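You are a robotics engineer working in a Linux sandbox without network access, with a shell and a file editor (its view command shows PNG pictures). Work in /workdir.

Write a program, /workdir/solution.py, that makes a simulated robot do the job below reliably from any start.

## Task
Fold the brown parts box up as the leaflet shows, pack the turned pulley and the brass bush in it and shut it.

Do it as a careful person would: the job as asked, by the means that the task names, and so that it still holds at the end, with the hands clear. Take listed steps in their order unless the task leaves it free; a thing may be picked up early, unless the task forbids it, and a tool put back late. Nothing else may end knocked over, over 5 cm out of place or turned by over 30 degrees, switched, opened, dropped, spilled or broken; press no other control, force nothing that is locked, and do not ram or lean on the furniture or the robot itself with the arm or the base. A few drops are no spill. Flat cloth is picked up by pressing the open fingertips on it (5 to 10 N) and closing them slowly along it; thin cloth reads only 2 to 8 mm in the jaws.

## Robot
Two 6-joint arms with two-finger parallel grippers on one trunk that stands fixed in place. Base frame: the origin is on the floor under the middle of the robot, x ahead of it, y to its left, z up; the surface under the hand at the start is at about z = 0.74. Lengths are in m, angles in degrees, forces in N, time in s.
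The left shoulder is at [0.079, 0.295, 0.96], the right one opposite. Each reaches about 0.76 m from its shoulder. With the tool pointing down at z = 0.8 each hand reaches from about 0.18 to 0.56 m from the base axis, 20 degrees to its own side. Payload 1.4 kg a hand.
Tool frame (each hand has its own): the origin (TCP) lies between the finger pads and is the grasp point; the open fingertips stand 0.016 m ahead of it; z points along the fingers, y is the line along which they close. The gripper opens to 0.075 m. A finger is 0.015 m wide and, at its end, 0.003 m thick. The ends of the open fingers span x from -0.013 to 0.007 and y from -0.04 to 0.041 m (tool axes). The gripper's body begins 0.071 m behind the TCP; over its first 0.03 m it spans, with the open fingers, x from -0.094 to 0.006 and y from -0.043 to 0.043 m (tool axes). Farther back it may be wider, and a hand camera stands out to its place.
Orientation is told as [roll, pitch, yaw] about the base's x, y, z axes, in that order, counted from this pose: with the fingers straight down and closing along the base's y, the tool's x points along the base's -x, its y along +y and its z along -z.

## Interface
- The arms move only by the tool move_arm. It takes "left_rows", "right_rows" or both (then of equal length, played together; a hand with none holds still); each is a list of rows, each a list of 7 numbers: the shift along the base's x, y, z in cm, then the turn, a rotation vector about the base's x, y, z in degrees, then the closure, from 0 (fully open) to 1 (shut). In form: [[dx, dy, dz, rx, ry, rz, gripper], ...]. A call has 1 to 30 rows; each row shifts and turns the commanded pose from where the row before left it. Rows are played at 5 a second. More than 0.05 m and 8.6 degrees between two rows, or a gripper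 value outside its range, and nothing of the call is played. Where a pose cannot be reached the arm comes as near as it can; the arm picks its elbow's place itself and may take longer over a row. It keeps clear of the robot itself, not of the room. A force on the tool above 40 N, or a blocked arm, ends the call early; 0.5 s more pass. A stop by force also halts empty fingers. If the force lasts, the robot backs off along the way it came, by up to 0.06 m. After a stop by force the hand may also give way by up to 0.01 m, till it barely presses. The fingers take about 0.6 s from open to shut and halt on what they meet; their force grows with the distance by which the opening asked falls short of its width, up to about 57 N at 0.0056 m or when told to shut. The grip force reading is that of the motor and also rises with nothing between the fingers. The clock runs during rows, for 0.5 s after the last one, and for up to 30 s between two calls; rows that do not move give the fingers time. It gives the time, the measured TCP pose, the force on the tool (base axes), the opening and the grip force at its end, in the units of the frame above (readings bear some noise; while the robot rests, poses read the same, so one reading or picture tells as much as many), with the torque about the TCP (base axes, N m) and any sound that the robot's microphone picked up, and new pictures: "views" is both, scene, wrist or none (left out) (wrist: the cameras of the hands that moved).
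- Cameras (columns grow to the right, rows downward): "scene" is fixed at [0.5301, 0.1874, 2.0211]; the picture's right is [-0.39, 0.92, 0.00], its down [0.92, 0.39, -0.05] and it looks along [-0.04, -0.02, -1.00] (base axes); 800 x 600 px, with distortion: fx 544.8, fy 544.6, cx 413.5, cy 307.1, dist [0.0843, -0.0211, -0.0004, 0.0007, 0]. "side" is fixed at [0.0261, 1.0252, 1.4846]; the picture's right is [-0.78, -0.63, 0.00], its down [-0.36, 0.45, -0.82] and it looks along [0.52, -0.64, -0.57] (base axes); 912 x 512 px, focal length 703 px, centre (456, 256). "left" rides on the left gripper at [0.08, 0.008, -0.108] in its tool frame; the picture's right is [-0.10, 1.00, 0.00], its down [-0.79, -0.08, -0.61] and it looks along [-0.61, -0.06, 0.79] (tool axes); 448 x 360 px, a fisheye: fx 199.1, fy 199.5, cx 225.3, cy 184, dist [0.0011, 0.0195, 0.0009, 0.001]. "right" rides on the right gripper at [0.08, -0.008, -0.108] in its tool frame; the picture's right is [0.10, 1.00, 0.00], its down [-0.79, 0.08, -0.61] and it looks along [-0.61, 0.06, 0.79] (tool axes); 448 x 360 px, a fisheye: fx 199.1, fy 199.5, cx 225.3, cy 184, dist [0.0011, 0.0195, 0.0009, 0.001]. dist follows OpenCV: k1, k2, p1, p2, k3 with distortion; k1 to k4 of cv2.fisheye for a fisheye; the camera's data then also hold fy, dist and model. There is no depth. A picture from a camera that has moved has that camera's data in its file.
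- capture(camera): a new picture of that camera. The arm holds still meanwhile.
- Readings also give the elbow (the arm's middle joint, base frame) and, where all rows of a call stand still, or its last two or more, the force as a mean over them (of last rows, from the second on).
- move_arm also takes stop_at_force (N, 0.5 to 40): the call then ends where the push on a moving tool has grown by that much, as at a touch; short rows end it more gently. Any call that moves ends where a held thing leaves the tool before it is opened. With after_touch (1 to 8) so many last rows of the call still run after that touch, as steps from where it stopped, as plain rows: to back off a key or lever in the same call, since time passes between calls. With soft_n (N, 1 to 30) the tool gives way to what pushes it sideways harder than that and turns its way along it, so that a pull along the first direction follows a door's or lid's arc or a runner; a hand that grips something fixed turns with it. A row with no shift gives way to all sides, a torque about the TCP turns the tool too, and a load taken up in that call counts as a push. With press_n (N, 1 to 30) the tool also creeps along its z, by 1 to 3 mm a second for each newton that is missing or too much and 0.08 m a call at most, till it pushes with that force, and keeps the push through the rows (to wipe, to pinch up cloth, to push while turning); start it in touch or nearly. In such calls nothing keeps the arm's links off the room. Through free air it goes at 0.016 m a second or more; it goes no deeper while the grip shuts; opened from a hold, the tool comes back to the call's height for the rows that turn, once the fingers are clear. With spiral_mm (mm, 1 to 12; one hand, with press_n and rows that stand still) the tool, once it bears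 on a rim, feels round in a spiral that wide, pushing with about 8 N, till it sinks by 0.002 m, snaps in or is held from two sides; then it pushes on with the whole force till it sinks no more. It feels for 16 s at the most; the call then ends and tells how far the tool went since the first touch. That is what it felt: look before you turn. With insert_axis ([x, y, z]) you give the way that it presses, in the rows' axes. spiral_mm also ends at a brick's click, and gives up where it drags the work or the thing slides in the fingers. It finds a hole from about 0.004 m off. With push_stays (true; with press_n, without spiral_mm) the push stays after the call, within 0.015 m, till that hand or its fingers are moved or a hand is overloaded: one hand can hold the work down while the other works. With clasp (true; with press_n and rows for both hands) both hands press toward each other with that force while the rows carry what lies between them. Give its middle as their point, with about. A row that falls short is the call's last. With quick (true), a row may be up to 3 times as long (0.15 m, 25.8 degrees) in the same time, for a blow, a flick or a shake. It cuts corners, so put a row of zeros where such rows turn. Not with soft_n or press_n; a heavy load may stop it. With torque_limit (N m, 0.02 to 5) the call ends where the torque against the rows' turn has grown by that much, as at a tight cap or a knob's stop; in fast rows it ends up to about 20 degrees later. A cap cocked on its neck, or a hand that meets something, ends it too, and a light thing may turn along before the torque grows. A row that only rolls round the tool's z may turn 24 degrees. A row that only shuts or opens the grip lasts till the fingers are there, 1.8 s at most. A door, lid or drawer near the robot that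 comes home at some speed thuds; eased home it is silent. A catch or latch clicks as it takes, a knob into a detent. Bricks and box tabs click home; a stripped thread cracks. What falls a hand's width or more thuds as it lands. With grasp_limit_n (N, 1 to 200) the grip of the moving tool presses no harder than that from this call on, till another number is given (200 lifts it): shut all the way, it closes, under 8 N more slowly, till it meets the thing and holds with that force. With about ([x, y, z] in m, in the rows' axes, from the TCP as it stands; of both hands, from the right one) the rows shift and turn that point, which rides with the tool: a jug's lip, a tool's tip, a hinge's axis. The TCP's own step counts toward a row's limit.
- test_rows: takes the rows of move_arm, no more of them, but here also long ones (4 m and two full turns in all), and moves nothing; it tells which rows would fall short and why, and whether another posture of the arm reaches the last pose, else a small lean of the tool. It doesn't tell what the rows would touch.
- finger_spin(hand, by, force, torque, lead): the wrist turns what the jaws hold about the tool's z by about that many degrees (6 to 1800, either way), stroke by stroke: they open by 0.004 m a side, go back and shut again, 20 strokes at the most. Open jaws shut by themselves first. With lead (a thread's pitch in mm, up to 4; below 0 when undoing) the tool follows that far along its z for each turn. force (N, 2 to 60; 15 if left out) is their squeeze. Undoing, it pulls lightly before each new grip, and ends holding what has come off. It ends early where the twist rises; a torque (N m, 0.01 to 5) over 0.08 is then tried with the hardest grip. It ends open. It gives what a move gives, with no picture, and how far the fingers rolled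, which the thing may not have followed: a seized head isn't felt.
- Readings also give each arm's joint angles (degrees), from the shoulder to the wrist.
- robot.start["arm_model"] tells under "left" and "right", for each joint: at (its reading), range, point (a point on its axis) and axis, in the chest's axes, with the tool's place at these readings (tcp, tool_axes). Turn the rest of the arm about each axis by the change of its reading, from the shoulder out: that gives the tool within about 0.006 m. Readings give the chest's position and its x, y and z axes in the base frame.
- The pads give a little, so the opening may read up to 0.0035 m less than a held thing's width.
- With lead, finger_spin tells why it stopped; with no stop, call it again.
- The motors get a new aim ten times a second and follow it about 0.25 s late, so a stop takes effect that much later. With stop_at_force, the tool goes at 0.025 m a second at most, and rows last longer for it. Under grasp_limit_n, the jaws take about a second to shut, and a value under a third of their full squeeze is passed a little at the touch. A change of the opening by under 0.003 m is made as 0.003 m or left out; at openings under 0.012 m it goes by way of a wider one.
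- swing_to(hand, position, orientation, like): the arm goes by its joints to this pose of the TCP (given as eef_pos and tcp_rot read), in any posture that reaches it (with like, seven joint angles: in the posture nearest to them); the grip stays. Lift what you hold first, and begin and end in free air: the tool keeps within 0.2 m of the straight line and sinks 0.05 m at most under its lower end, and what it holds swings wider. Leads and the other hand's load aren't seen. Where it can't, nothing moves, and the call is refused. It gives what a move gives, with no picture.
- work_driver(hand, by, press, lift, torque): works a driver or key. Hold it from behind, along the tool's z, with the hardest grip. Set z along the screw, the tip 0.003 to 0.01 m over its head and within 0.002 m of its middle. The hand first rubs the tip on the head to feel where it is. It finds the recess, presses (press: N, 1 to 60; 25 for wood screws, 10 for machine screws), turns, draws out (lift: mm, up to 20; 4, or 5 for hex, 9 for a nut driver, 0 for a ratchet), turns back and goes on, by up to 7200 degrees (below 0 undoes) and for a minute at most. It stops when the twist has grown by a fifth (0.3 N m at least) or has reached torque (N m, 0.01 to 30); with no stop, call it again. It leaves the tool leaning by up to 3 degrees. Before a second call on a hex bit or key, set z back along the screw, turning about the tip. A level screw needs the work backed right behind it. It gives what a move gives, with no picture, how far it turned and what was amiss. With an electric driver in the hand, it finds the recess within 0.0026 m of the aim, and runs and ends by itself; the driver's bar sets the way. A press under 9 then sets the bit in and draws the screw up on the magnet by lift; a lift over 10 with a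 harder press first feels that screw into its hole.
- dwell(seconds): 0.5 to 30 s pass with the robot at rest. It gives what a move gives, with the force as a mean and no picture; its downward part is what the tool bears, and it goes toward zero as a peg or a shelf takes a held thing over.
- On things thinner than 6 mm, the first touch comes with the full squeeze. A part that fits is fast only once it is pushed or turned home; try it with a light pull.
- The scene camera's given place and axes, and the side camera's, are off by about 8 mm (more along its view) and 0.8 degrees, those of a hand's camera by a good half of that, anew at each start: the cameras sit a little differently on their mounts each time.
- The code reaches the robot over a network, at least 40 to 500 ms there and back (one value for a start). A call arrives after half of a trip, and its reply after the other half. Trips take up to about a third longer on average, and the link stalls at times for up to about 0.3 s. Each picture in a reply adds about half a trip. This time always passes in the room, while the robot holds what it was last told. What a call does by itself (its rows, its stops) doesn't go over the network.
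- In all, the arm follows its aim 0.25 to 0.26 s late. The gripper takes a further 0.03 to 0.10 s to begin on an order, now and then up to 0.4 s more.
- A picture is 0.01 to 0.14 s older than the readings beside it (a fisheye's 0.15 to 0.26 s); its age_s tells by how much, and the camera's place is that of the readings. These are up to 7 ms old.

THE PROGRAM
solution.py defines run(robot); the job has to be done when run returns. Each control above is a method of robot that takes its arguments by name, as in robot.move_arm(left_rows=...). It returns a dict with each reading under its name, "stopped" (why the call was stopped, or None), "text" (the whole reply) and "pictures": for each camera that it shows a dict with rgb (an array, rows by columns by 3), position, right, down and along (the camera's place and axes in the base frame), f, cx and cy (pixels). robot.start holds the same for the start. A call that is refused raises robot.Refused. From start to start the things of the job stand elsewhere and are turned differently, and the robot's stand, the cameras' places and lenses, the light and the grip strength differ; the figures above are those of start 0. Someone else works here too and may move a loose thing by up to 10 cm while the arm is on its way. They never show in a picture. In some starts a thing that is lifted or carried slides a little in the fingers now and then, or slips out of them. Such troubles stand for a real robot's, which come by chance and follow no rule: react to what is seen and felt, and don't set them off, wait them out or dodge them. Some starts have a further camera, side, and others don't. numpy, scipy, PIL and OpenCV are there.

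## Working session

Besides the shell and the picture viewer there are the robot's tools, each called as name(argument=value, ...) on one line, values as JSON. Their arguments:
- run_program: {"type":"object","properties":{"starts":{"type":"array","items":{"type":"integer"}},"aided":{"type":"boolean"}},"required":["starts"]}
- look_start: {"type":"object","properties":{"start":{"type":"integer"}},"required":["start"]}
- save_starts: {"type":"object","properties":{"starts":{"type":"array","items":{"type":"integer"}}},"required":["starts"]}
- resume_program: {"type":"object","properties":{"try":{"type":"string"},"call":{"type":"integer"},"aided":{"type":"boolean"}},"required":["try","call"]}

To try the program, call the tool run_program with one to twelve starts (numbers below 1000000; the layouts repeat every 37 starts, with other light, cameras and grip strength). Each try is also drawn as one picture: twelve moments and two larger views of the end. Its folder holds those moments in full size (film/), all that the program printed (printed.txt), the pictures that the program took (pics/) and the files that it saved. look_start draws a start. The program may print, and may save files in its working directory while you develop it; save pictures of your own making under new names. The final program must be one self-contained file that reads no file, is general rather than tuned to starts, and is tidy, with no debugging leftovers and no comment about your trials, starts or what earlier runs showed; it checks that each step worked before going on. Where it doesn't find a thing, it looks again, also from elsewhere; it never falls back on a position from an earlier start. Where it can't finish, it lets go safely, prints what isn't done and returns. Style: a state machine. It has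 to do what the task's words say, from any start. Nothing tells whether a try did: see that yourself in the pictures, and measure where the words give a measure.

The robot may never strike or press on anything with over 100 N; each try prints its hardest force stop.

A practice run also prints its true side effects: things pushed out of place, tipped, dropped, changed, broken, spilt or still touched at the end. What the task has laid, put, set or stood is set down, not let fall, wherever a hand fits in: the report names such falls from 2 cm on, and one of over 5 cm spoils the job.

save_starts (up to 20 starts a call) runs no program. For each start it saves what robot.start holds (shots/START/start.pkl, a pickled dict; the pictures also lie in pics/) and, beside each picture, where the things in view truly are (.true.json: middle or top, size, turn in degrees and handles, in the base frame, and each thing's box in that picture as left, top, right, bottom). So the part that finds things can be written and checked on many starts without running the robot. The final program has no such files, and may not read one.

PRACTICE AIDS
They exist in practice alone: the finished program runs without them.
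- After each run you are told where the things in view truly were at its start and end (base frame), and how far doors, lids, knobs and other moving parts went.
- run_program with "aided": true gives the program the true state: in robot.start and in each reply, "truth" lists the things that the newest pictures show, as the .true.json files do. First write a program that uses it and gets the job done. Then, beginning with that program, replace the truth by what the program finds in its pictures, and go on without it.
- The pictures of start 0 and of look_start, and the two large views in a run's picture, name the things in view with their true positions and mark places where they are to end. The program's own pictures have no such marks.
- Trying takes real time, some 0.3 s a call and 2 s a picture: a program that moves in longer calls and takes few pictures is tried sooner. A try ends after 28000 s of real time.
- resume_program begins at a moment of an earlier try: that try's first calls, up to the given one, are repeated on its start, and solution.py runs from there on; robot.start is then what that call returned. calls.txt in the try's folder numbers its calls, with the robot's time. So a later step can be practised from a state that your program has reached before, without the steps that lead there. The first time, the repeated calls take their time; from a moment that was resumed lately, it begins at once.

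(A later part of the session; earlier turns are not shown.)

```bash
            keep = order[np.sort(np.unique(np.rint(places[order, 1] / (30, 30, 10)), True, axis=0)[1])[:25]]
            if firsts is None:
                openers = [(stances[0, k], tips[0, k], after) for k, after in zip(choice, places[:, 1])]
            beam, firsts = places[keep, 1], keep if firsts is None else firsts[origin[keep]]
            best = min(best, (cost[keep[0]] + 20 * depth, firsts[0]), key=lambda entry: entry[0])
            if cost[keep[0]] < 20:
                break
        if best[1] is None:
            raise Setback('there is no way to push the blank')
        bits, way, after = openers[best[1]]
        return self.STANCES[int(bits & -bits).bit_length() - 1], way, after

    def carry(self, place, goal):
        """The grip on a side wall that takes the box farthest toward a goal, and the places on the way."""
        places = way_between(place, goal, int(distance(place, goal) / 12) + 2)
        best = None
        for hand, sx, flip in product(HANDS, (-1, 1), (1, -1)):
            margin = self.margin(hand, wall_pinch(sx, flip), places)[0]
            count = np.cumprod(margin > 3).sum()
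            if count > 1 and (best is None or (count, margin[:count].min()) > best[0]):
                best = (count, margin[:count].min()), (hand, sx, flip, places[:count])
        if best is None:
            raise Setback('no hand reaches a side of the box')
        return best[1]

    def work_area(self, place):
        """Points that the card or a fingertip will pass."""
        points = []
        for name, station in STATIONS.items():
            points += [*placed(way_between(place, self.places[name], 5), station.card),
                       placed(self.places[name], [pose.at for moment in station.moments for pose in moment.values()])]
            place = self.places[name]
        return cKDTree(np.vstack(points) * (1, 1, 0))

    def spot(self, area, origin, tilt, others):
        """A place on the table where a part is out of the way."""
        cells = self.room.cells[(self.room.on_table(self.room.cells) > 40) & (self.room.cells[:, 0] > 210)]
        good = (self.reach('right', cells, tilt) > 12) & (self.reach('right', cells, PACKING_TILT) > 12)
        for at in others:
            good &= norm(cells - at) > 95
        cells = cells[good]
        if not len(cells):
            raise Setback('there is no room for the parts')
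        return cells[np.argmax(np.minimum(area.query(cells)[0], 100) + np.minimum(self.room.on_table(cells), 70) / 2
                               - .04 * norm(cells - origin))]


E
sed -i 's/^from scipy import ndimage/from scipy import ndimage\nfrom scipy.spatial import cKDTree/' src/a_base.py
sed -i 's/^PART_RADIUS = 28/PACKING_TILT = 15/' src/d_track.py; sed -i 's/part_slot(part, 15)/part_slot(part, PACKING_TILT)/' src/g_plan.py
cat > src/h_hands.py <<'E'
# ---------------------------------------------------------------- looking and handling

class Hands:
    """What the robot can do at the box and with the parts."""

    def __init__(self, robot):
        self.room = Room()
        self.rig = Rig(robot, self.room)
        self.arms = self.rig.arms
        self.box = Tracker(self.arms)
        self.planner = None
        self.parts = {}

    def go(self, hand, *poses, **options):
        self.rig.move(hand, [in_world(self.box.place, pose) for pose in poses], **options)

    def in_box(self, at):
        return (at - vec(*self.box.place[:2])) @ about_z(self.box.place[2])

    def tip(self, hand, point=TIP):
        return self.in_box(self.arms[hand].measured(point).at)

    def view(self, hand):
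        return View(self.rig.picture(hand), self.arms[hand])

    def fly(self, hand, pose, rest=0):
        self.mind_the_box()
        self.rig.fly(hand, pose, rest)

    def park(self, *hands):
        self.mind_the_box()
        for hand in hands:
            self.rig.park(hand)

    def mind_the_box(self):
        if self.box.place is not None:
            self.rig.clutter = np.vstack([self.box.points(), *(at + 20 * Z for at in self.parts.values())])

    def viewpoint(self, hand, at, tilts=(0, 15, 30), spin=0, lean=0):
        """The pose nearest to a world point that the hand can take."""
        arm = self.arms[hand]
        for at in np.linspace(at, vec(arm.root[0] + 220, arm.root[1] * .8, at[2]), 12):
            for tilt in tilts:
                pose = outward(arm, at, tilt, spin, lean, 0)
                if self.rig.margin_of(hand, pose) > 15:
                    return pose
        raise Setback(f'the {hand} hand has no room to look')

    def look(self, hand, guesses=({},), at=vec(0, 30, 150)):
        """Finds the box from above a point of it, else from other places, else anywhere on the table."""
        views = []
        for shift in (0, 0, 0), (-60, 0, 50), (0, 0, 110):
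            target = placed(self.box.place, [at])[0] + shift
            self.fly(hand, self.viewpoint(hand, np.maximum(target, (0, -np.inf, self.box.points()[:, 2].max() + 50))), 3)
            views.append(self.view(hand))
            if self.box.locate(views[-1], guesses):
                return
        last = self.box.place
        for self.box.place in self.box.search(views + [View(self.rig.picture('scene'))]):
            if any(self.box.locate(view, guesses) for view in views):
                return
        self.box.place = last
        raise Setback('the box does not show as expected')

    def approach(self, hand, pose, height=100):
        """Goes above a pose at the box and makes sure from there that the box is still in its place."""
        before = self.box.place
        self.fly(hand, in_world(before, raised(pose, height)), 3)
        if not self.box.locate(self.view(hand)):
            self.look(hand)
            self.fly(hand, in_world(before, raised(pose, height)))
        if distance(self.box.place, before) > 25:
            raise Setback('the box has been moved')

    def hold(self, hand, pose, force=-18 * Z, height=100):
        self.approach(hand, pose, height)
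        self.go(hand, raised(pose, 10, step=20), pose._replace(step=5), pose._replace(force=force), rest=1)
        if norm(self.tip(hand) - pose.at) > 12:
            raise Setback(f'the {hand} hand has no hold on the box')

    def withdraw(self, hand, length=70):
        """Takes the force off and draws the fingers back the way they point."""
        pose = self.arms[hand].aimed()
        self.rig.move(hand, [pose, pose._replace(at=pose.at - length * pose.turn[:, 2], step=15)])

    def let_go(self, hand):
        self.withdraw(hand)
        self.park(hand)

    # -------- moving the box

    def push_blank(self, goal):
        (hand, tilt, spin), way, after = self.planner.push(self.box.place, goal, list(self.parts.values()))
        poses = [outward(self.arms[hand], at, tilt, spin, opening=0)._replace(force=-2.5 * Z, step=10) for at in way]
        before = self.box.place
        self.park(other(hand))
        self.fly(hand, raised(poses[0], 110), 3)
        if self.box.locate(self.view(hand), calibrate=True) and distance(self.box.place, before) > 12:
            return
        self.rig.move(hand, [raised(poses[0], 12, step=20), raised(poses[0], 0, step=5), *poses], rest=1)
        back = poses[-1]._replace(at=way[-1] + 8 * (way[-2] - way[-1]) / norm(way[-2] - way[-1]))
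        self.rig.move(hand, [raised(back, 0), raised(back, 60, step=20)])
        self.box.place, self.box.anchor = after, None
        self.look(hand)

    def carry_box(self, goal):
        hand, sx, flip, places = self.planner.carry(self.box.place, goal)
        self.park(other(hand))
        self.approach(hand, wall_pinch(sx, flip, 40), 80)
        self.go(hand, wall_pinch(sx, flip, 40))
        self.pinch_card(hand, wall_pinch(sx, flip))
        self.rig.move(hand, [in_world(place, wall_pinch(sx, flip, lift=1)) for place in places[1:]], rest=2)
        self.box.place = places[-1]
        self.go(hand, wall_pinch(sx, flip, 25))
        self.go(hand, wall_pinch(sx, flip, 25, 60))
        self.look(hand)

    def pinch_card(self, hand, pose):
        self.go(hand, pose, rest=3)
        if not 1 < self.arms[hand].opening < 4.5:
            raise Setback(f'the {hand} hand has missed the card')

    def bring_to(self, station):
        """Pushes the flat blank, or carries the box by a side, to where both hands can do a stage's work."""
        for _ in range(14):
            if self.planner.suits(station, self.box.place):
                return
            walled = all(self.box.angles.get(fold.name, 0) > 70 for fold in SIDES.values())
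            (self.carry_box if walled else self.push_blank)(self.planner.places[station])
        raise Setback('the box does not get to its place')

    # -------- folding

    def poke(self, hand, fold, top=28, grow=0):
        """Lifts a flat panel by its cut edge till the crease keeps it a little off the table."""
        self.go(hand, fold.beyond(10, 12, step=20), fold.beyond(5, 0), fold.beyond(5, 0, force=-3 * Z),
                fold.beyond(0, 0, force=-3 * Z - 2 * fold.out), fold.beyond(0, 0, force=-4 * Z - 9 * fold.out))
        lead = reached = 0
        for goal in top / 2, top * .8, top, top:
            poses = [fold.poke(angle, np.interp(angle, [10, 30], [9, 6.5]), min(1.5, angle / 15) + lead, grow)
                     for angle in np.linspace(reached, goal, int((goal - reached) / 4) + 2)[1:]]
            self.go(hand, *poses, rest=1)
            at = self.tip(hand, poses[-1].point)
            radius, angle = fold.polar(at)
            if radius < fold.length - 15:
                self.go(hand, fold.pose(at + 2 * Z, fold.POKE_LEAN), fold.beyond(25, at[2] + 2, step=12))
                return False
            lead, reached = lead + .08 * (goal - angle), goal
        self.rig.wait(4)
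        self.go(hand, fold.poke(top, 3, 0, grow), fold.poke(.75 * top, 2, 0, grow), fold.poke(.5 * top, 1, 0, grow),
                fold.beyond(25, .7 * fold.length * sin(top), step=12))
        return True

    def fold_over(self, hand, fold):
        """Folds a panel from where it is far enough over to spring back to its place, and looks at the result."""
        start = self.box.angles.get(fold.name, 0)
        self.park(hand)
        self.hold(other(hand), fold.holder)
        if start < 25:
            self.approach(hand, fold.beyond(10, 0))
            self.poke(hand, fold)
            self.go(hand, fold.beyond(9, 7, fold.lean, step=10), fold.beyond(7, 0, fold.lean, -3 * Z), rest=1)
            start, error = 9, Z * np.clip(self.tip(hand, fold.push(0).point)[2] - .3, -3, 3)
            entry = [fold.beyond(6, 1, fold.lean), fold.push(start, load=0)]
        else:
            entry, error = [fold.push(start, load=0, gap=15)], 0
            self.approach(hand, entry[0], 60)
        angles = np.r_[np.arange(start, 40, 6), np.arange(max(start, 40), fold.end, 8), fold.end]
        self.go(hand, *(pose._replace(at=pose.at + error) for pose in entry + [fold.push(angle, start) for angle in angles]),
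                rest=1)
        self.rig.wait(8)
        self.go(hand, *(fold.push(angle, load=0) for angle in np.linspace(fold.end, .6 * fold.end - 14, 6)))
        self.box.angles[fold.name] = springs_back_to(fold.end)
        self.withdraw(hand, 60)
        self.let_go(other(hand))
        self.look(hand, between({fold.name: (0, 112)}), fold.hinge - 80 * fold.out + 150 * Z)
        return self.box.angles[fold.name]

    def turn_ear(self, sx, sy):
        """Pinches an ear and turns it past its place, with a new grip if the wrist's range ends."""
        hand, name = SIDE_NAME[sx], f'{SIDE_NAME[sx]} {END_NAME[sy]} ear'
        top, end = 148 if sy > 0 else 140, -90
        self.park(hand)
        self.hold(other(hand), ear_holder(sx, sy))
        for _ in range(2):
            start = self.box.angles.get(name, 0)
            angles = np.linspace(start, top, int((top - start) / 4) + 2)
            counts = {flip: np.cumprod([self.rig.margin_of(hand, in_world(self.box.place, ear_pinch(sx, sy, angle, flip))) > 0
                                        for angle in angles]).sum() for flip in (1, -1)}
            flip = max(counts, key=counts.get)
            end = angles[counts[flip] - 1]
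            rest = max(start, springs_back_to(end))
            self.approach(hand, ear_pinch(sx, sy, start, flip, 45), 75)
            self.go(hand, ear_pinch(sx, sy, start, flip, 45))
            self.pinch_card(hand, ear_pinch(sx, sy, start, flip))
            self.go(hand, *(ear_pinch(sx, sy, angle, flip) for angle in np.linspace(start, end, int((end - start) / 7) + 2)),
                    rest=1)
            self.rig.wait(8)
            self.go(hand, *(ear_pinch(sx, sy, angle, flip) for angle in np.linspace(end, rest, int((end - rest) / 7) + 2)),
                    ear_pinch(sx, sy, rest, flip, side=92))
            self.go(hand, ear_pinch(sx, sy, rest, flip, 25, side=90))
            self.go(hand, ear_pinch(sx, sy, rest, flip, 25, 55, side=90))
            self.box.angles[name] = rest
            if end > top - 5:
                break
        self.let_go(other(hand))

    # -------- the parts

    def spot_part(self, view, part, middle, reach):
        """The part's place if it shows clearly in this view."""
        def allowed(points):
            return (self.room.on_table(points) > 5) & (self.room.from_leaflet(points) > 30)

        at, clarity = find_part(view, part, middle, reach, allowed=allowed)
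        return at if clarity > part.clarity else None

    def find(self, part):
        """Looks for a part where it was last seen, then over the table's right half and the box."""
        spots = [self.parts[part.name]] if part.name in self.parts else []
        self.park('left')
        for at in spots + [vec(350, -250), vec(520, -200), vec(400, 0), vec(280, -100)]:
            self.fly('right', self.viewpoint('right', at + Z * max(150, self.box.points()[:, 2].max() + 40)), 3)
            found = self.spot_part(self.view('right'), part, at, 170)
            if found is not None:
                self.parts[part.name] = found
                return found
        self.parts.pop(part.name, None)
        raise Setback(f'the {part.name} is nowhere to be seen')

    def grip_for(self, part, tilts):
        """The pose with the least tilt in which the open fingers come down clear of other things."""
        at = self.parts[part.name]
        others = np.vstack([self.box.points(), *(place for name, place in self.parts.items() if name != part.name)])
        for tilt in tilts:
            poses = [Pose(at + 4 * Z, pointing(azimuth(self.arms['right'], at) + spin, tilt=tilt), FULL_OPENING, step=8)
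                     for spin in (0, 25, -25, 50, -50, 80, -80)]
            poses = [pose for pose in poses if min(self.rig.margin_of('right', raised(pose, z)) for z in (0, 60)) > 5]
            if poses:
                return tilt, max(poses, key=lambda pose: min(45, *(
                    norm(others - pose.at - y * pose.turn[:, 1]).min() for y in (-42, 42))))
        raise Setback(f'the {part.name} is out of reach')

    def pick(self, part, tilts):
        self.find(part)
        for _ in range(4):
            tilt, pose = self.grip_for(part, tilts)
            self.fly('right', raised(pose, 60), 3)
            found = self.spot_part(self.view('right'), part, pose.at, 130)
            if found is not None and norm(found - self.parts[part.name]) < 9:
                break
            self.find(part)
        else:
            raise Setback(f'the {part.name} does not stay in its place')
        self.rig.move('right', [raised(pose, 25, step=20), pose], rest=1)
        self.rig.move('right', [pose._replace(opening=0)], rest=4)
        if abs(self.arms['right'].opening - part.width) > 5 and abs(self.arms['right'].opening - part.flange) > 3:
            raise Setback(f'the fingers have missed the {part.name}')
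        self.rig.carrying = True
        del self.parts[part.name]
        return tilt, pose._replace(opening=0)

    def set_down(self, part, start, end, height):
        """Carries the held part from one world pose to another at a height, and lets it go there."""
        arm = self.arms['right']
        self.rig.move('right', [raised(start, height, step=15)])
        self.rig.move('right', [raised(end, height + start.at[2] - end.at[2], step=25)], rest=1)
        if arm.opening < part.width - 8:
            raise Dropped(f'the {part.name} has slipped out of the fingers')
        self.rig.move('right', [raised(end, 15, step=12), end._replace(force=-1.5 * Z, step=4)], rest=1)
        self.rig.carrying = False
        opening = arm.opening + 12
        self.rig.move('right', [end._replace(opening=opening)], rest=2)
        self.rig.move('right', [raised(end, height, opening=opening, step=15)])
        self.parts[part.name] = end.at * (1, 1, 0)


E
python3 - <<'E'
s=open('/workdir/src/d_track.py').read()
a=s.index("Part = namedtuple"); b=s.index("PACKING_TILT")
s=s[:a]+'''Part = namedtuple('Part', 'name height width flange bore rings chroma clarity slot')
PARTS = (Part('pulley', 17, 54.5, 54.5, 3, (11, 20), (-.12, .09), .4, vec(-40, 3)),
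         Part('bush', 18, 37, 46.5, 7, (16,), (.17, 1), .2, vec(26, 3)))
'''+s[b:]
open('/workdir/src/d_track.py','w').write(s)
E
cat > src/j_job.py <<'E'
# ---------------------------------------------------------------- the job

class Job(Hands):
    """A state machine: each state does one step, checks it and names the next state. After a setback the hands
    back off and the state begins again from what is seen."""

    TRIES = 5
    GOALS = {'survey': 'the box is not folded, the parts are not packed and the box is not shut',
             'pack': 'the parts are not both packed and the box is not shut',
             'shut': 'the box is not shut'}
    SURVEY = (25, 300, 10), (-35, 310, 10)
    CALIBRATION = ((0, 0, 130, 0, 0, 0), (-40, 40, 90, -15, 50, 15), (-40, -40, 70, 20, 70, -15), (30, 0, 60, 25, -20, 25),
                   (0, 50, 60, -10, -70, -25), (-60, -40, 60, 15, -50, 0), (0, 0, 60, 30, 0, -25))

    def __init__(self, robot):
        super().__init__(robot)
        self.views = [View(robot.start['pictures'][hand], self.arms[hand]) for hand in HANDS]
        self.setbacks, self.undone = Counter(), self.GOALS['survey']
        self.seated, self.packed = False, set()

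    def run(self, state='survey'):
        while state != 'done':
            self.undone = self.GOALS.get(state, self.undone)
            try:
                state = self.enter(state)
            except (Setback, self.rig.robot.Refused) as setback:
                print(f'{state}: {setback}')
                self.setbacks[state] += 1
                self.back_off()
                if self.setbacks[state] >= self.TRIES:
                    print(f'Stopped at the step "{state}": {self.undone}.')
                    return
        print('The box is folded, packed and shut.')

    def enter(self, state):
        return getattr(self, state)()

    def back_off(self):
        """Lets go of everything and takes the hands out of the way."""
        for hand, arm in self.arms.items():
            try:
                pose = arm.measured()
                if self.rig.carrying and hand == 'right' and arm.opening > 20:
                    self.rig.move(hand, [raised(pose, 4 - pose.at[2], opening=0, step=5)], stop_at_force=8)
            except Setback:
                pass
        self.rig.carrying = False
        for hand, arm in self.arms.items():
            try:
                pose = arm.measured()
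                opening = pose.opening + 14 if arm.aim.opening < pose.opening - .8 else pose.opening
                self.rig.move(hand, [pose._replace(opening=min(opening, FULL_OPENING))], rest=3, grasp_limit_n=200)
                if pose.at[2] < 160:
                    self.withdraw(hand)
            except Setback:
                pass
        for hand in HANDS:
            try:
                self.park(hand)
            except Setback:
                pass

    # -------- getting ready

    def survey(self):
        """Looks at the table from high up and finds the flat blank."""
        for hand, arm in self.arms.items():
            side, here = 1 if hand == 'left' else -1, arm.aimed()
            self.rig.move(hand, [raised(here, 295 - here.at[2])])
            for heading, radius, tilt in self.SURVEY[::-1]:
                at = vec(*arm.root[:2], 295) + about_z(side * heading)[:, 0] * radius
                self.rig.fly(hand, outward(arm, at, tilt, opening=0), 3)
                self.views.append(self.view(hand))
        for self.box.place in self.box.search(self.views + [View(self.rig.picture('scene'))]):
            if sum(self.box.locate(view.refresh(), calibrate=True) for view in self.views[::-1]) >= 2:
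                self.room.draw([view.refresh() for view in self.views], self.box.place)
                return 'calibrate'
        self.box.place = None
        raise Setback('the flat blank is nowhere to be seen')

    def study_blank(self, rounds):
        """Looks at the flat blank in many postures, from which the arms' errors follow."""
        for hand in HANDS:
            side = 1 if hand == 'left' else -1
            self.park(other(hand))
            for x, y, z, tilt, spin, lean in rounds:
                at = vec(*self.box.place[:2]) + (x, side * (y + 30), z)
                self.fly(hand, self.viewpoint(hand, at, (tilt, tilt + 12), side * spin, side * lean), 3)
                self.views.append(self.view(hand))
                self.box.locate(self.views[-1], calibrate=True)
            if self.box.lessons[hand] < 3:
                raise Setback(f'the {hand} camera does not see the blank well')

    def calibrate(self):
        self.study_blank(self.CALIBRATION[:4])
        self.room.draw([view.refresh() for view in self.views], self.box.place)
        self.planner = Planner(self.rig, self.room)
        return 'clear'

    def clear(self):
        """Finds the parts and sets them down where the folding won't sweep them away."""
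        for part in PARTS:
            seen = (self.spot_part(view, part, vec(400, -120), 280) for view in self.views[::-1] if view.arm.hand == 'right')
            if part.name not in self.parts and (at := next((at for at in seen if at is not None), None)) is not None:
                self.parts[part.name] = at
        area = self.planner.work_area(self.box.place)
        for part in PARTS:
            at = self.parts[part.name] if part.name in self.parts else self.find(part)
            if area.query(at)[0] < 60 or self.planner.reach('right', at, PACKING_TILT) < 10:
                tilt, start = self.pick(part, (5, 15, 25, 35))
                spot = self.planner.spot(area, start.at, tilt, self.parts.values())
                self.set_down(part, start, outward(self.arms['right'], spot + 4 * Z, tilt, opening=0), 30)
        return 'place'

    def place(self):
        self.park('right')
        self.look('left')
        self.bring_to('sides')
        self.study_blank(self.CALIBRATION[1:])
        return 'sides'

    # -------- the leaflet's steps

    def sides(self):
        for hand, fold in SIDES.items():
            if self.box.angles.get(fold.name, 0) < 83:
                self.bring_to('sides')
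                if self.fold_over(hand, fold) < 83:
                    raise Setback(f'the {fold.name} does not stand')
                self.box.angles.update({f'{hand} {end} ear': -20 for end in END_NAME.values()})
        return 'ears'

    def ears(self):
        for sx, sy in product((1, -1), (-1, 1)):
            name = f'{SIDE_NAME[sx]} {END_NAME[sy]} ear'
            if self.box.angles[name] < 70:
                self.bring_to('ears')
                self.turn_ear(sx, sy)
        return 'front_wall'

    def look_at_front(self):
        guesses = [dict(zip(ROLLED, angles)) for angles in product((0, 20, 40, 60, 90), (0, 20, 45, 80), (0, 40, 95))]
        self.look('right', guesses, vec(-70, -110, 150))
        return [self.box.angles[name] for name in ROLLED]

    def front_wall(self):
        """Lifts the front wall and the inner wall off the table, so that the jaws get round them."""
        self.bring_to('front')
        self.park('right')
        self.hold('left', FRONT.holder)
        if self.box.angles.get('wall top', 0) < 25:
            self.approach('right', FRONT.beyond(10, 0))
            self.poke('right', FRONT, FRONT.end, 4)
            self.box.angles['wall top'] = 41
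            if self.look_at_front()[1] < 25:
                raise Setback('the inner wall is still flat')
        if self.box.angles.get('front wall', 0) < 12:
            top = self.box.angles['wall top']
            self.fly('right', in_world(self.box.place, FRONT.beyond(25, 100, FRONT.lean)))
            self.go('right', FRONT.beyond(20, 20, FRONT.lean, step=12), FRONT.beyond(11, 3, FRONT.lean),
                    *(curl(angle, top) for angle in (0, 10, 20, 30, 40, 50, 60, 66)))
            self.rig.wait(3)
            self.go('right', curl(66, top)._replace(at=curl(66, top).at + (0, -80, 5), force=NO_FORCE, step=15))
            self.box.angles['front wall'] = 20
            if self.look_at_front()[0] < 12:
                raise Setback('the front wall is still flat')
        self.withdraw('left')
        return 'roll'

    def roll(self):
        """Rolls the inner wall over the ears and presses its tabs into their slots."""
        self.bring_to('front')
        self.hold('left', ROLL_HOLDER)
        if self.box.angles['front wall'] < 80:
            entry = roll(25, 0, 30, 60, load=0)
            self.fly('right', in_world(self.box.place, entry._replace(at=entry.at + (0, -30, 80))))
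            self.go('right', entry._replace(at=entry.at + (0, -30, 20), step=15), raised(entry, 10, step=10))
            for pose in ROLL:
                self.go('right', pose)
            self.go('right', astride(28, 28, 3), astride(20, 33, 2), astride(9, 36), rest=1)
            for opening in 30, 26, 22, 18, 14, 8, 0:
                self.go('right', astride(9, opening), rest=3)
            self.rig.wait(3)
            self.box.angles.update(ROLLED)
            self.go('right', astride(9, 24), rest=2)
        else:
            self.approach('right', astride(22, 24), 80)
        self.rig.heard = ''
        self.go('right', astride(22, 24), rest=1)
        self.go('right', astride(22, 0), rest=5, grasp_limit_n=10)
        for height, force in (22, 5), (20, 10), (18, 14), (16, 18), (14, 22):
            self.go('right', astride(height, 0, force=-force * Z), rest=2)
            if self.rig.heard.count('click') >= 2 or self.tip('right')[2] < 11:
                break
        height = self.tip('right')[2]
        self.go('right', astride(height, 0), rest=1)
        self.go('right', astride(height, 24), rest=2, grasp_limit_n=200)
        self.go('right', astride(90, 24)._replace(step=15))
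        self.seated = self.seated or 'click' in self.rig.heard
        self.let_go('left')
        if self.look_at_front()[0] < 80 or not self.seated:
            raise Setback('the tabs have not clicked home')
        self.box.angles.update(ROLLED)
        return 'wings'

    def wings(self):
        """The lid's wings and flap are creased while the lid still lies on the table, which backs them."""
        for hand, fold in WINGS.items():
            if self.box.angles.get(fold.name, 0) < 86:
                self.bring_to('wings')
                if self.fold_over(hand, fold) < 86:
                    raise Setback(f'the {fold.name} does not stand')
        return 'flap'

    def flap(self):
        self.bring_to('lid')
        if self.fold_over('left', FLAP) < 40:
            raise Setback('the flap does not stand')
        return 'back_wall'

    def look_at_lid(self):
        self.look('left', between({'back wall': (0, 96), 'lid': (0, 96)}, 8), vec(-120, 80, 200))
        return self.box.angles['back wall'], self.box.angles['lid']

    def hold_wall_top(self):
        self.park('left')
        self.hold('right', TOP_HOLDER, vec(0, 2, -12), 60)

    def raise_back_wall(self):
        """Pushes the lid from behind till the back wall stands."""
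        wall, lid = self.box.angles['back wall'], max(0, self.box.angles.get('lid', 0))
        self.fly('left', in_world(self.box.place, raised(lid_push(wall, lid, gap=35), 70)))
        self.go('left', lid_push(wall, lid, gap=20),
                *(lid_push(angle, lid, .7) for angle in np.linspace(wall, WALL_UP, int(abs(WALL_UP - wall) / 10) + 2)), rest=1)
        return lid

    def back_wall(self):
        self.bring_to('lid')
        self.hold_wall_top()
        if self.box.angles.get('back wall', 0) < 12:
            flap = self.box.angles['flap']
            self.approach('left', flap_pinch(0, flap, 30, 50), 50)
            self.go('left', flap_pinch(0, flap, 30, 50), flap_pinch(0, flap, 30))
            self.pinch_card('left', flap_pinch(0, flap, 0))
            self.go('left', *(flap_pinch(angle, flap, 0) for angle in np.linspace(0, 55, 6)), rest=1)
            self.rig.wait(6)
            self.go('left', *(flap_pinch(angle, flap, 0) for angle in np.linspace(55, 26, 4)))
            self.go('left', flap_pinch(26, flap, 30))
            self.go('left', flap_pinch(26, flap, 30, 50))
            self.box.angles['back wall'] = 20
        lid = self.raise_back_wall()
        self.rig.wait(6)
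        self.go('left', *(lid_push(angle, lid) for angle in (80, 70, 60, 50)), lid_push(45, lid, gap=25))
        self.box.angles['back wall'] = springs_back_to(WALL_UP)
        self.let_go('right')
        if self.look_at_lid()[0] < 35:
            raise Setback('the back wall does not stay up')
        return 'pack'

    def inside(self, at):
        return bool(np.all(abs(self.in_box(at)[:2]) < (75, 45)))

    def pack(self):
        for part in PARTS:
            if part.name not in self.packed:
                self.bring_to('lid')
                self.park('left')
                self.look('right')
                if not self.inside(self.find(part)):
                    tilt, start = self.pick(part, (PACKING_TILT, 5, 22))
                    self.set_down(part, start, in_world(self.box.place, part_slot(part, tilt)), 80)
                    if not self.inside(self.find(part)):
                        raise Setback(f'the {part.name} is not in the box')
                self.packed.add(part.name)
                del self.parts[part.name]
        return 'shut'

    def shut(self):
        """The left hand brings the lid over and then backs the box; the right one tucks the flap in."""
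        self.park('right')
        self.look_at_lid()
        self.bring_to('lid')
        self.hold_wall_top()
        lid = self.raise_back_wall()
        self.go('left', *(lid_push(WALL_UP, angle, 1.5) for angle in np.linspace(lid, max(lid, 40), 5)), rest=1)
        self.go('right', TOP_HOLDER, *(TOP_HOLDER._replace(at=vec(0, y, z)) for y, z in ((-62, 66), (-160, 70))))
        self.go('left', *(lid_push(90, angle, 1.5) for angle in (48, 55, 60)), rest=1)
        flap = self.box.angles['flap']
        self.go('right', jaws(vec(0, -140, 130), 38, 58, step=25), Tuck(55, flap).front_only(38, 58, 20),
                Tuck(55, flap).front_only(38, 58), Tuck(55, max(68, flap + 8)).front_only(38, 58), rest=1)
        self.go('left', lid_push(90, 60, gap=20), lid_push(90, 60)._replace(at=vec(0, 100, 125)),
                BACKSTOP._replace(at=vec(0, 100, 70)), BACKSTOP._replace(at=vec(0, 85, 6), step=20),
                raised(BACKSTOP, 3, step=8), BACKSTOP._replace(step=5), BACKSTOP._replace(force=-15 * Z), rest=1)
        self.tuck()
        self.go('left', BACKSTOP._replace(at=vec(0, 66, 2)), BACKSTOP._replace(at=vec(0, 130, 60)))
        self.rig.wait(8)
        self.withdraw('right')
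        self.box.angles.update({'back wall': 89, 'lid': 91, 'flap': 88})
        self.park('right')
        return 'check'

    def tuck(self):
        correction = np.zeros(3)
        bending = [Tuck(lid, flap).front_only(lean, opening) for lid, flap, lean, opening in (
            (54, 72, 36, 58), (53, 80, 32, 54), (52, 90, 28, 50), (52, 100, 25, 46), (53, 110, 24, 42))]
        lowering = [[Tuck(*angles).both() for angles in stage]
                    for stage in ([(55, 116)], [(59, 116), (63, 116)], [(66, 115), (70, 112)])]
        entering = [[Tuck(72, 108).both()]] + [[Tuck(lid, 90).rear_only(lean, opening, vec(0, *force))] for lid, lean, opening, force in (
            (73, 28, 41, (2, -2)), (75, 22, 43, (1, -3)), (77, 16, 46, (0, -3)), (79, 10, 48, (0, -3)))]
        for number, stage in enumerate([bending, *lowering, *entering]):
            self.go('right', *(pose._replace(at=pose.at + correction) for pose in stage), rest=1)
            lag = stage[-1].at - self.tip('right')
            if number <= len(lowering):
                correction += np.clip(lag * (0, .5, .5), -3, 3)
        if lag[2] < -6:
            raise Setback('the flap has not gone in')
        self.go('right', *(Tuck(lid, 90).rear_only(lean, opening, -force * Z) for lid, lean, opening, force in (
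            (84, 4, 43, 3), (90, 0, 42, 4), (90, 0, 42, 7))), rest=2)

    def check(self):
        if sum(self.look_at_lid()) < 172:
            self.setbacks['shut'] += 1
            if self.setbacks['shut'] < self.TRIES:
                return 'shut'
            raise Setback('the lid does not stay shut')
        self.park(*HANDS)
        return 'done'


def run(robot):
    Job(robot).run()
E
./build; cd w; time python3 -c "
from prog import *
print(Planner.WAYS.shape, Planner.EDGE.shape)"
```

```text
(840, 6, 3) (42, 3)
real	0m0.846s
user	0m0.761s
sys	0m0.118s
```

```bash
cd /workdir && wc -l src/*.py && cat build
```

```text
  205 src/a_base.py
  209 src/b_arm.py
  201 src/c_view.py
  166 src/d_track.py
  143 src/e_rig.py
  169 src/f_poses.py
  175 src/g_plan.py
  277 src/h_hands.py
  331 src/j_job.py
    0 src/zz_debug.py
 1876 total
#!/bin/bash
# ./build        -> dev build (with debug hooks);  ./build final -> clean file
cd /workdir; cat src/[a-y]_*.py > w/prog.py
if [ "$1" = final ]; then cp w/prog.py solution.py; else cat w/prog.py src/zz_debug.py > solution.py; fi
```

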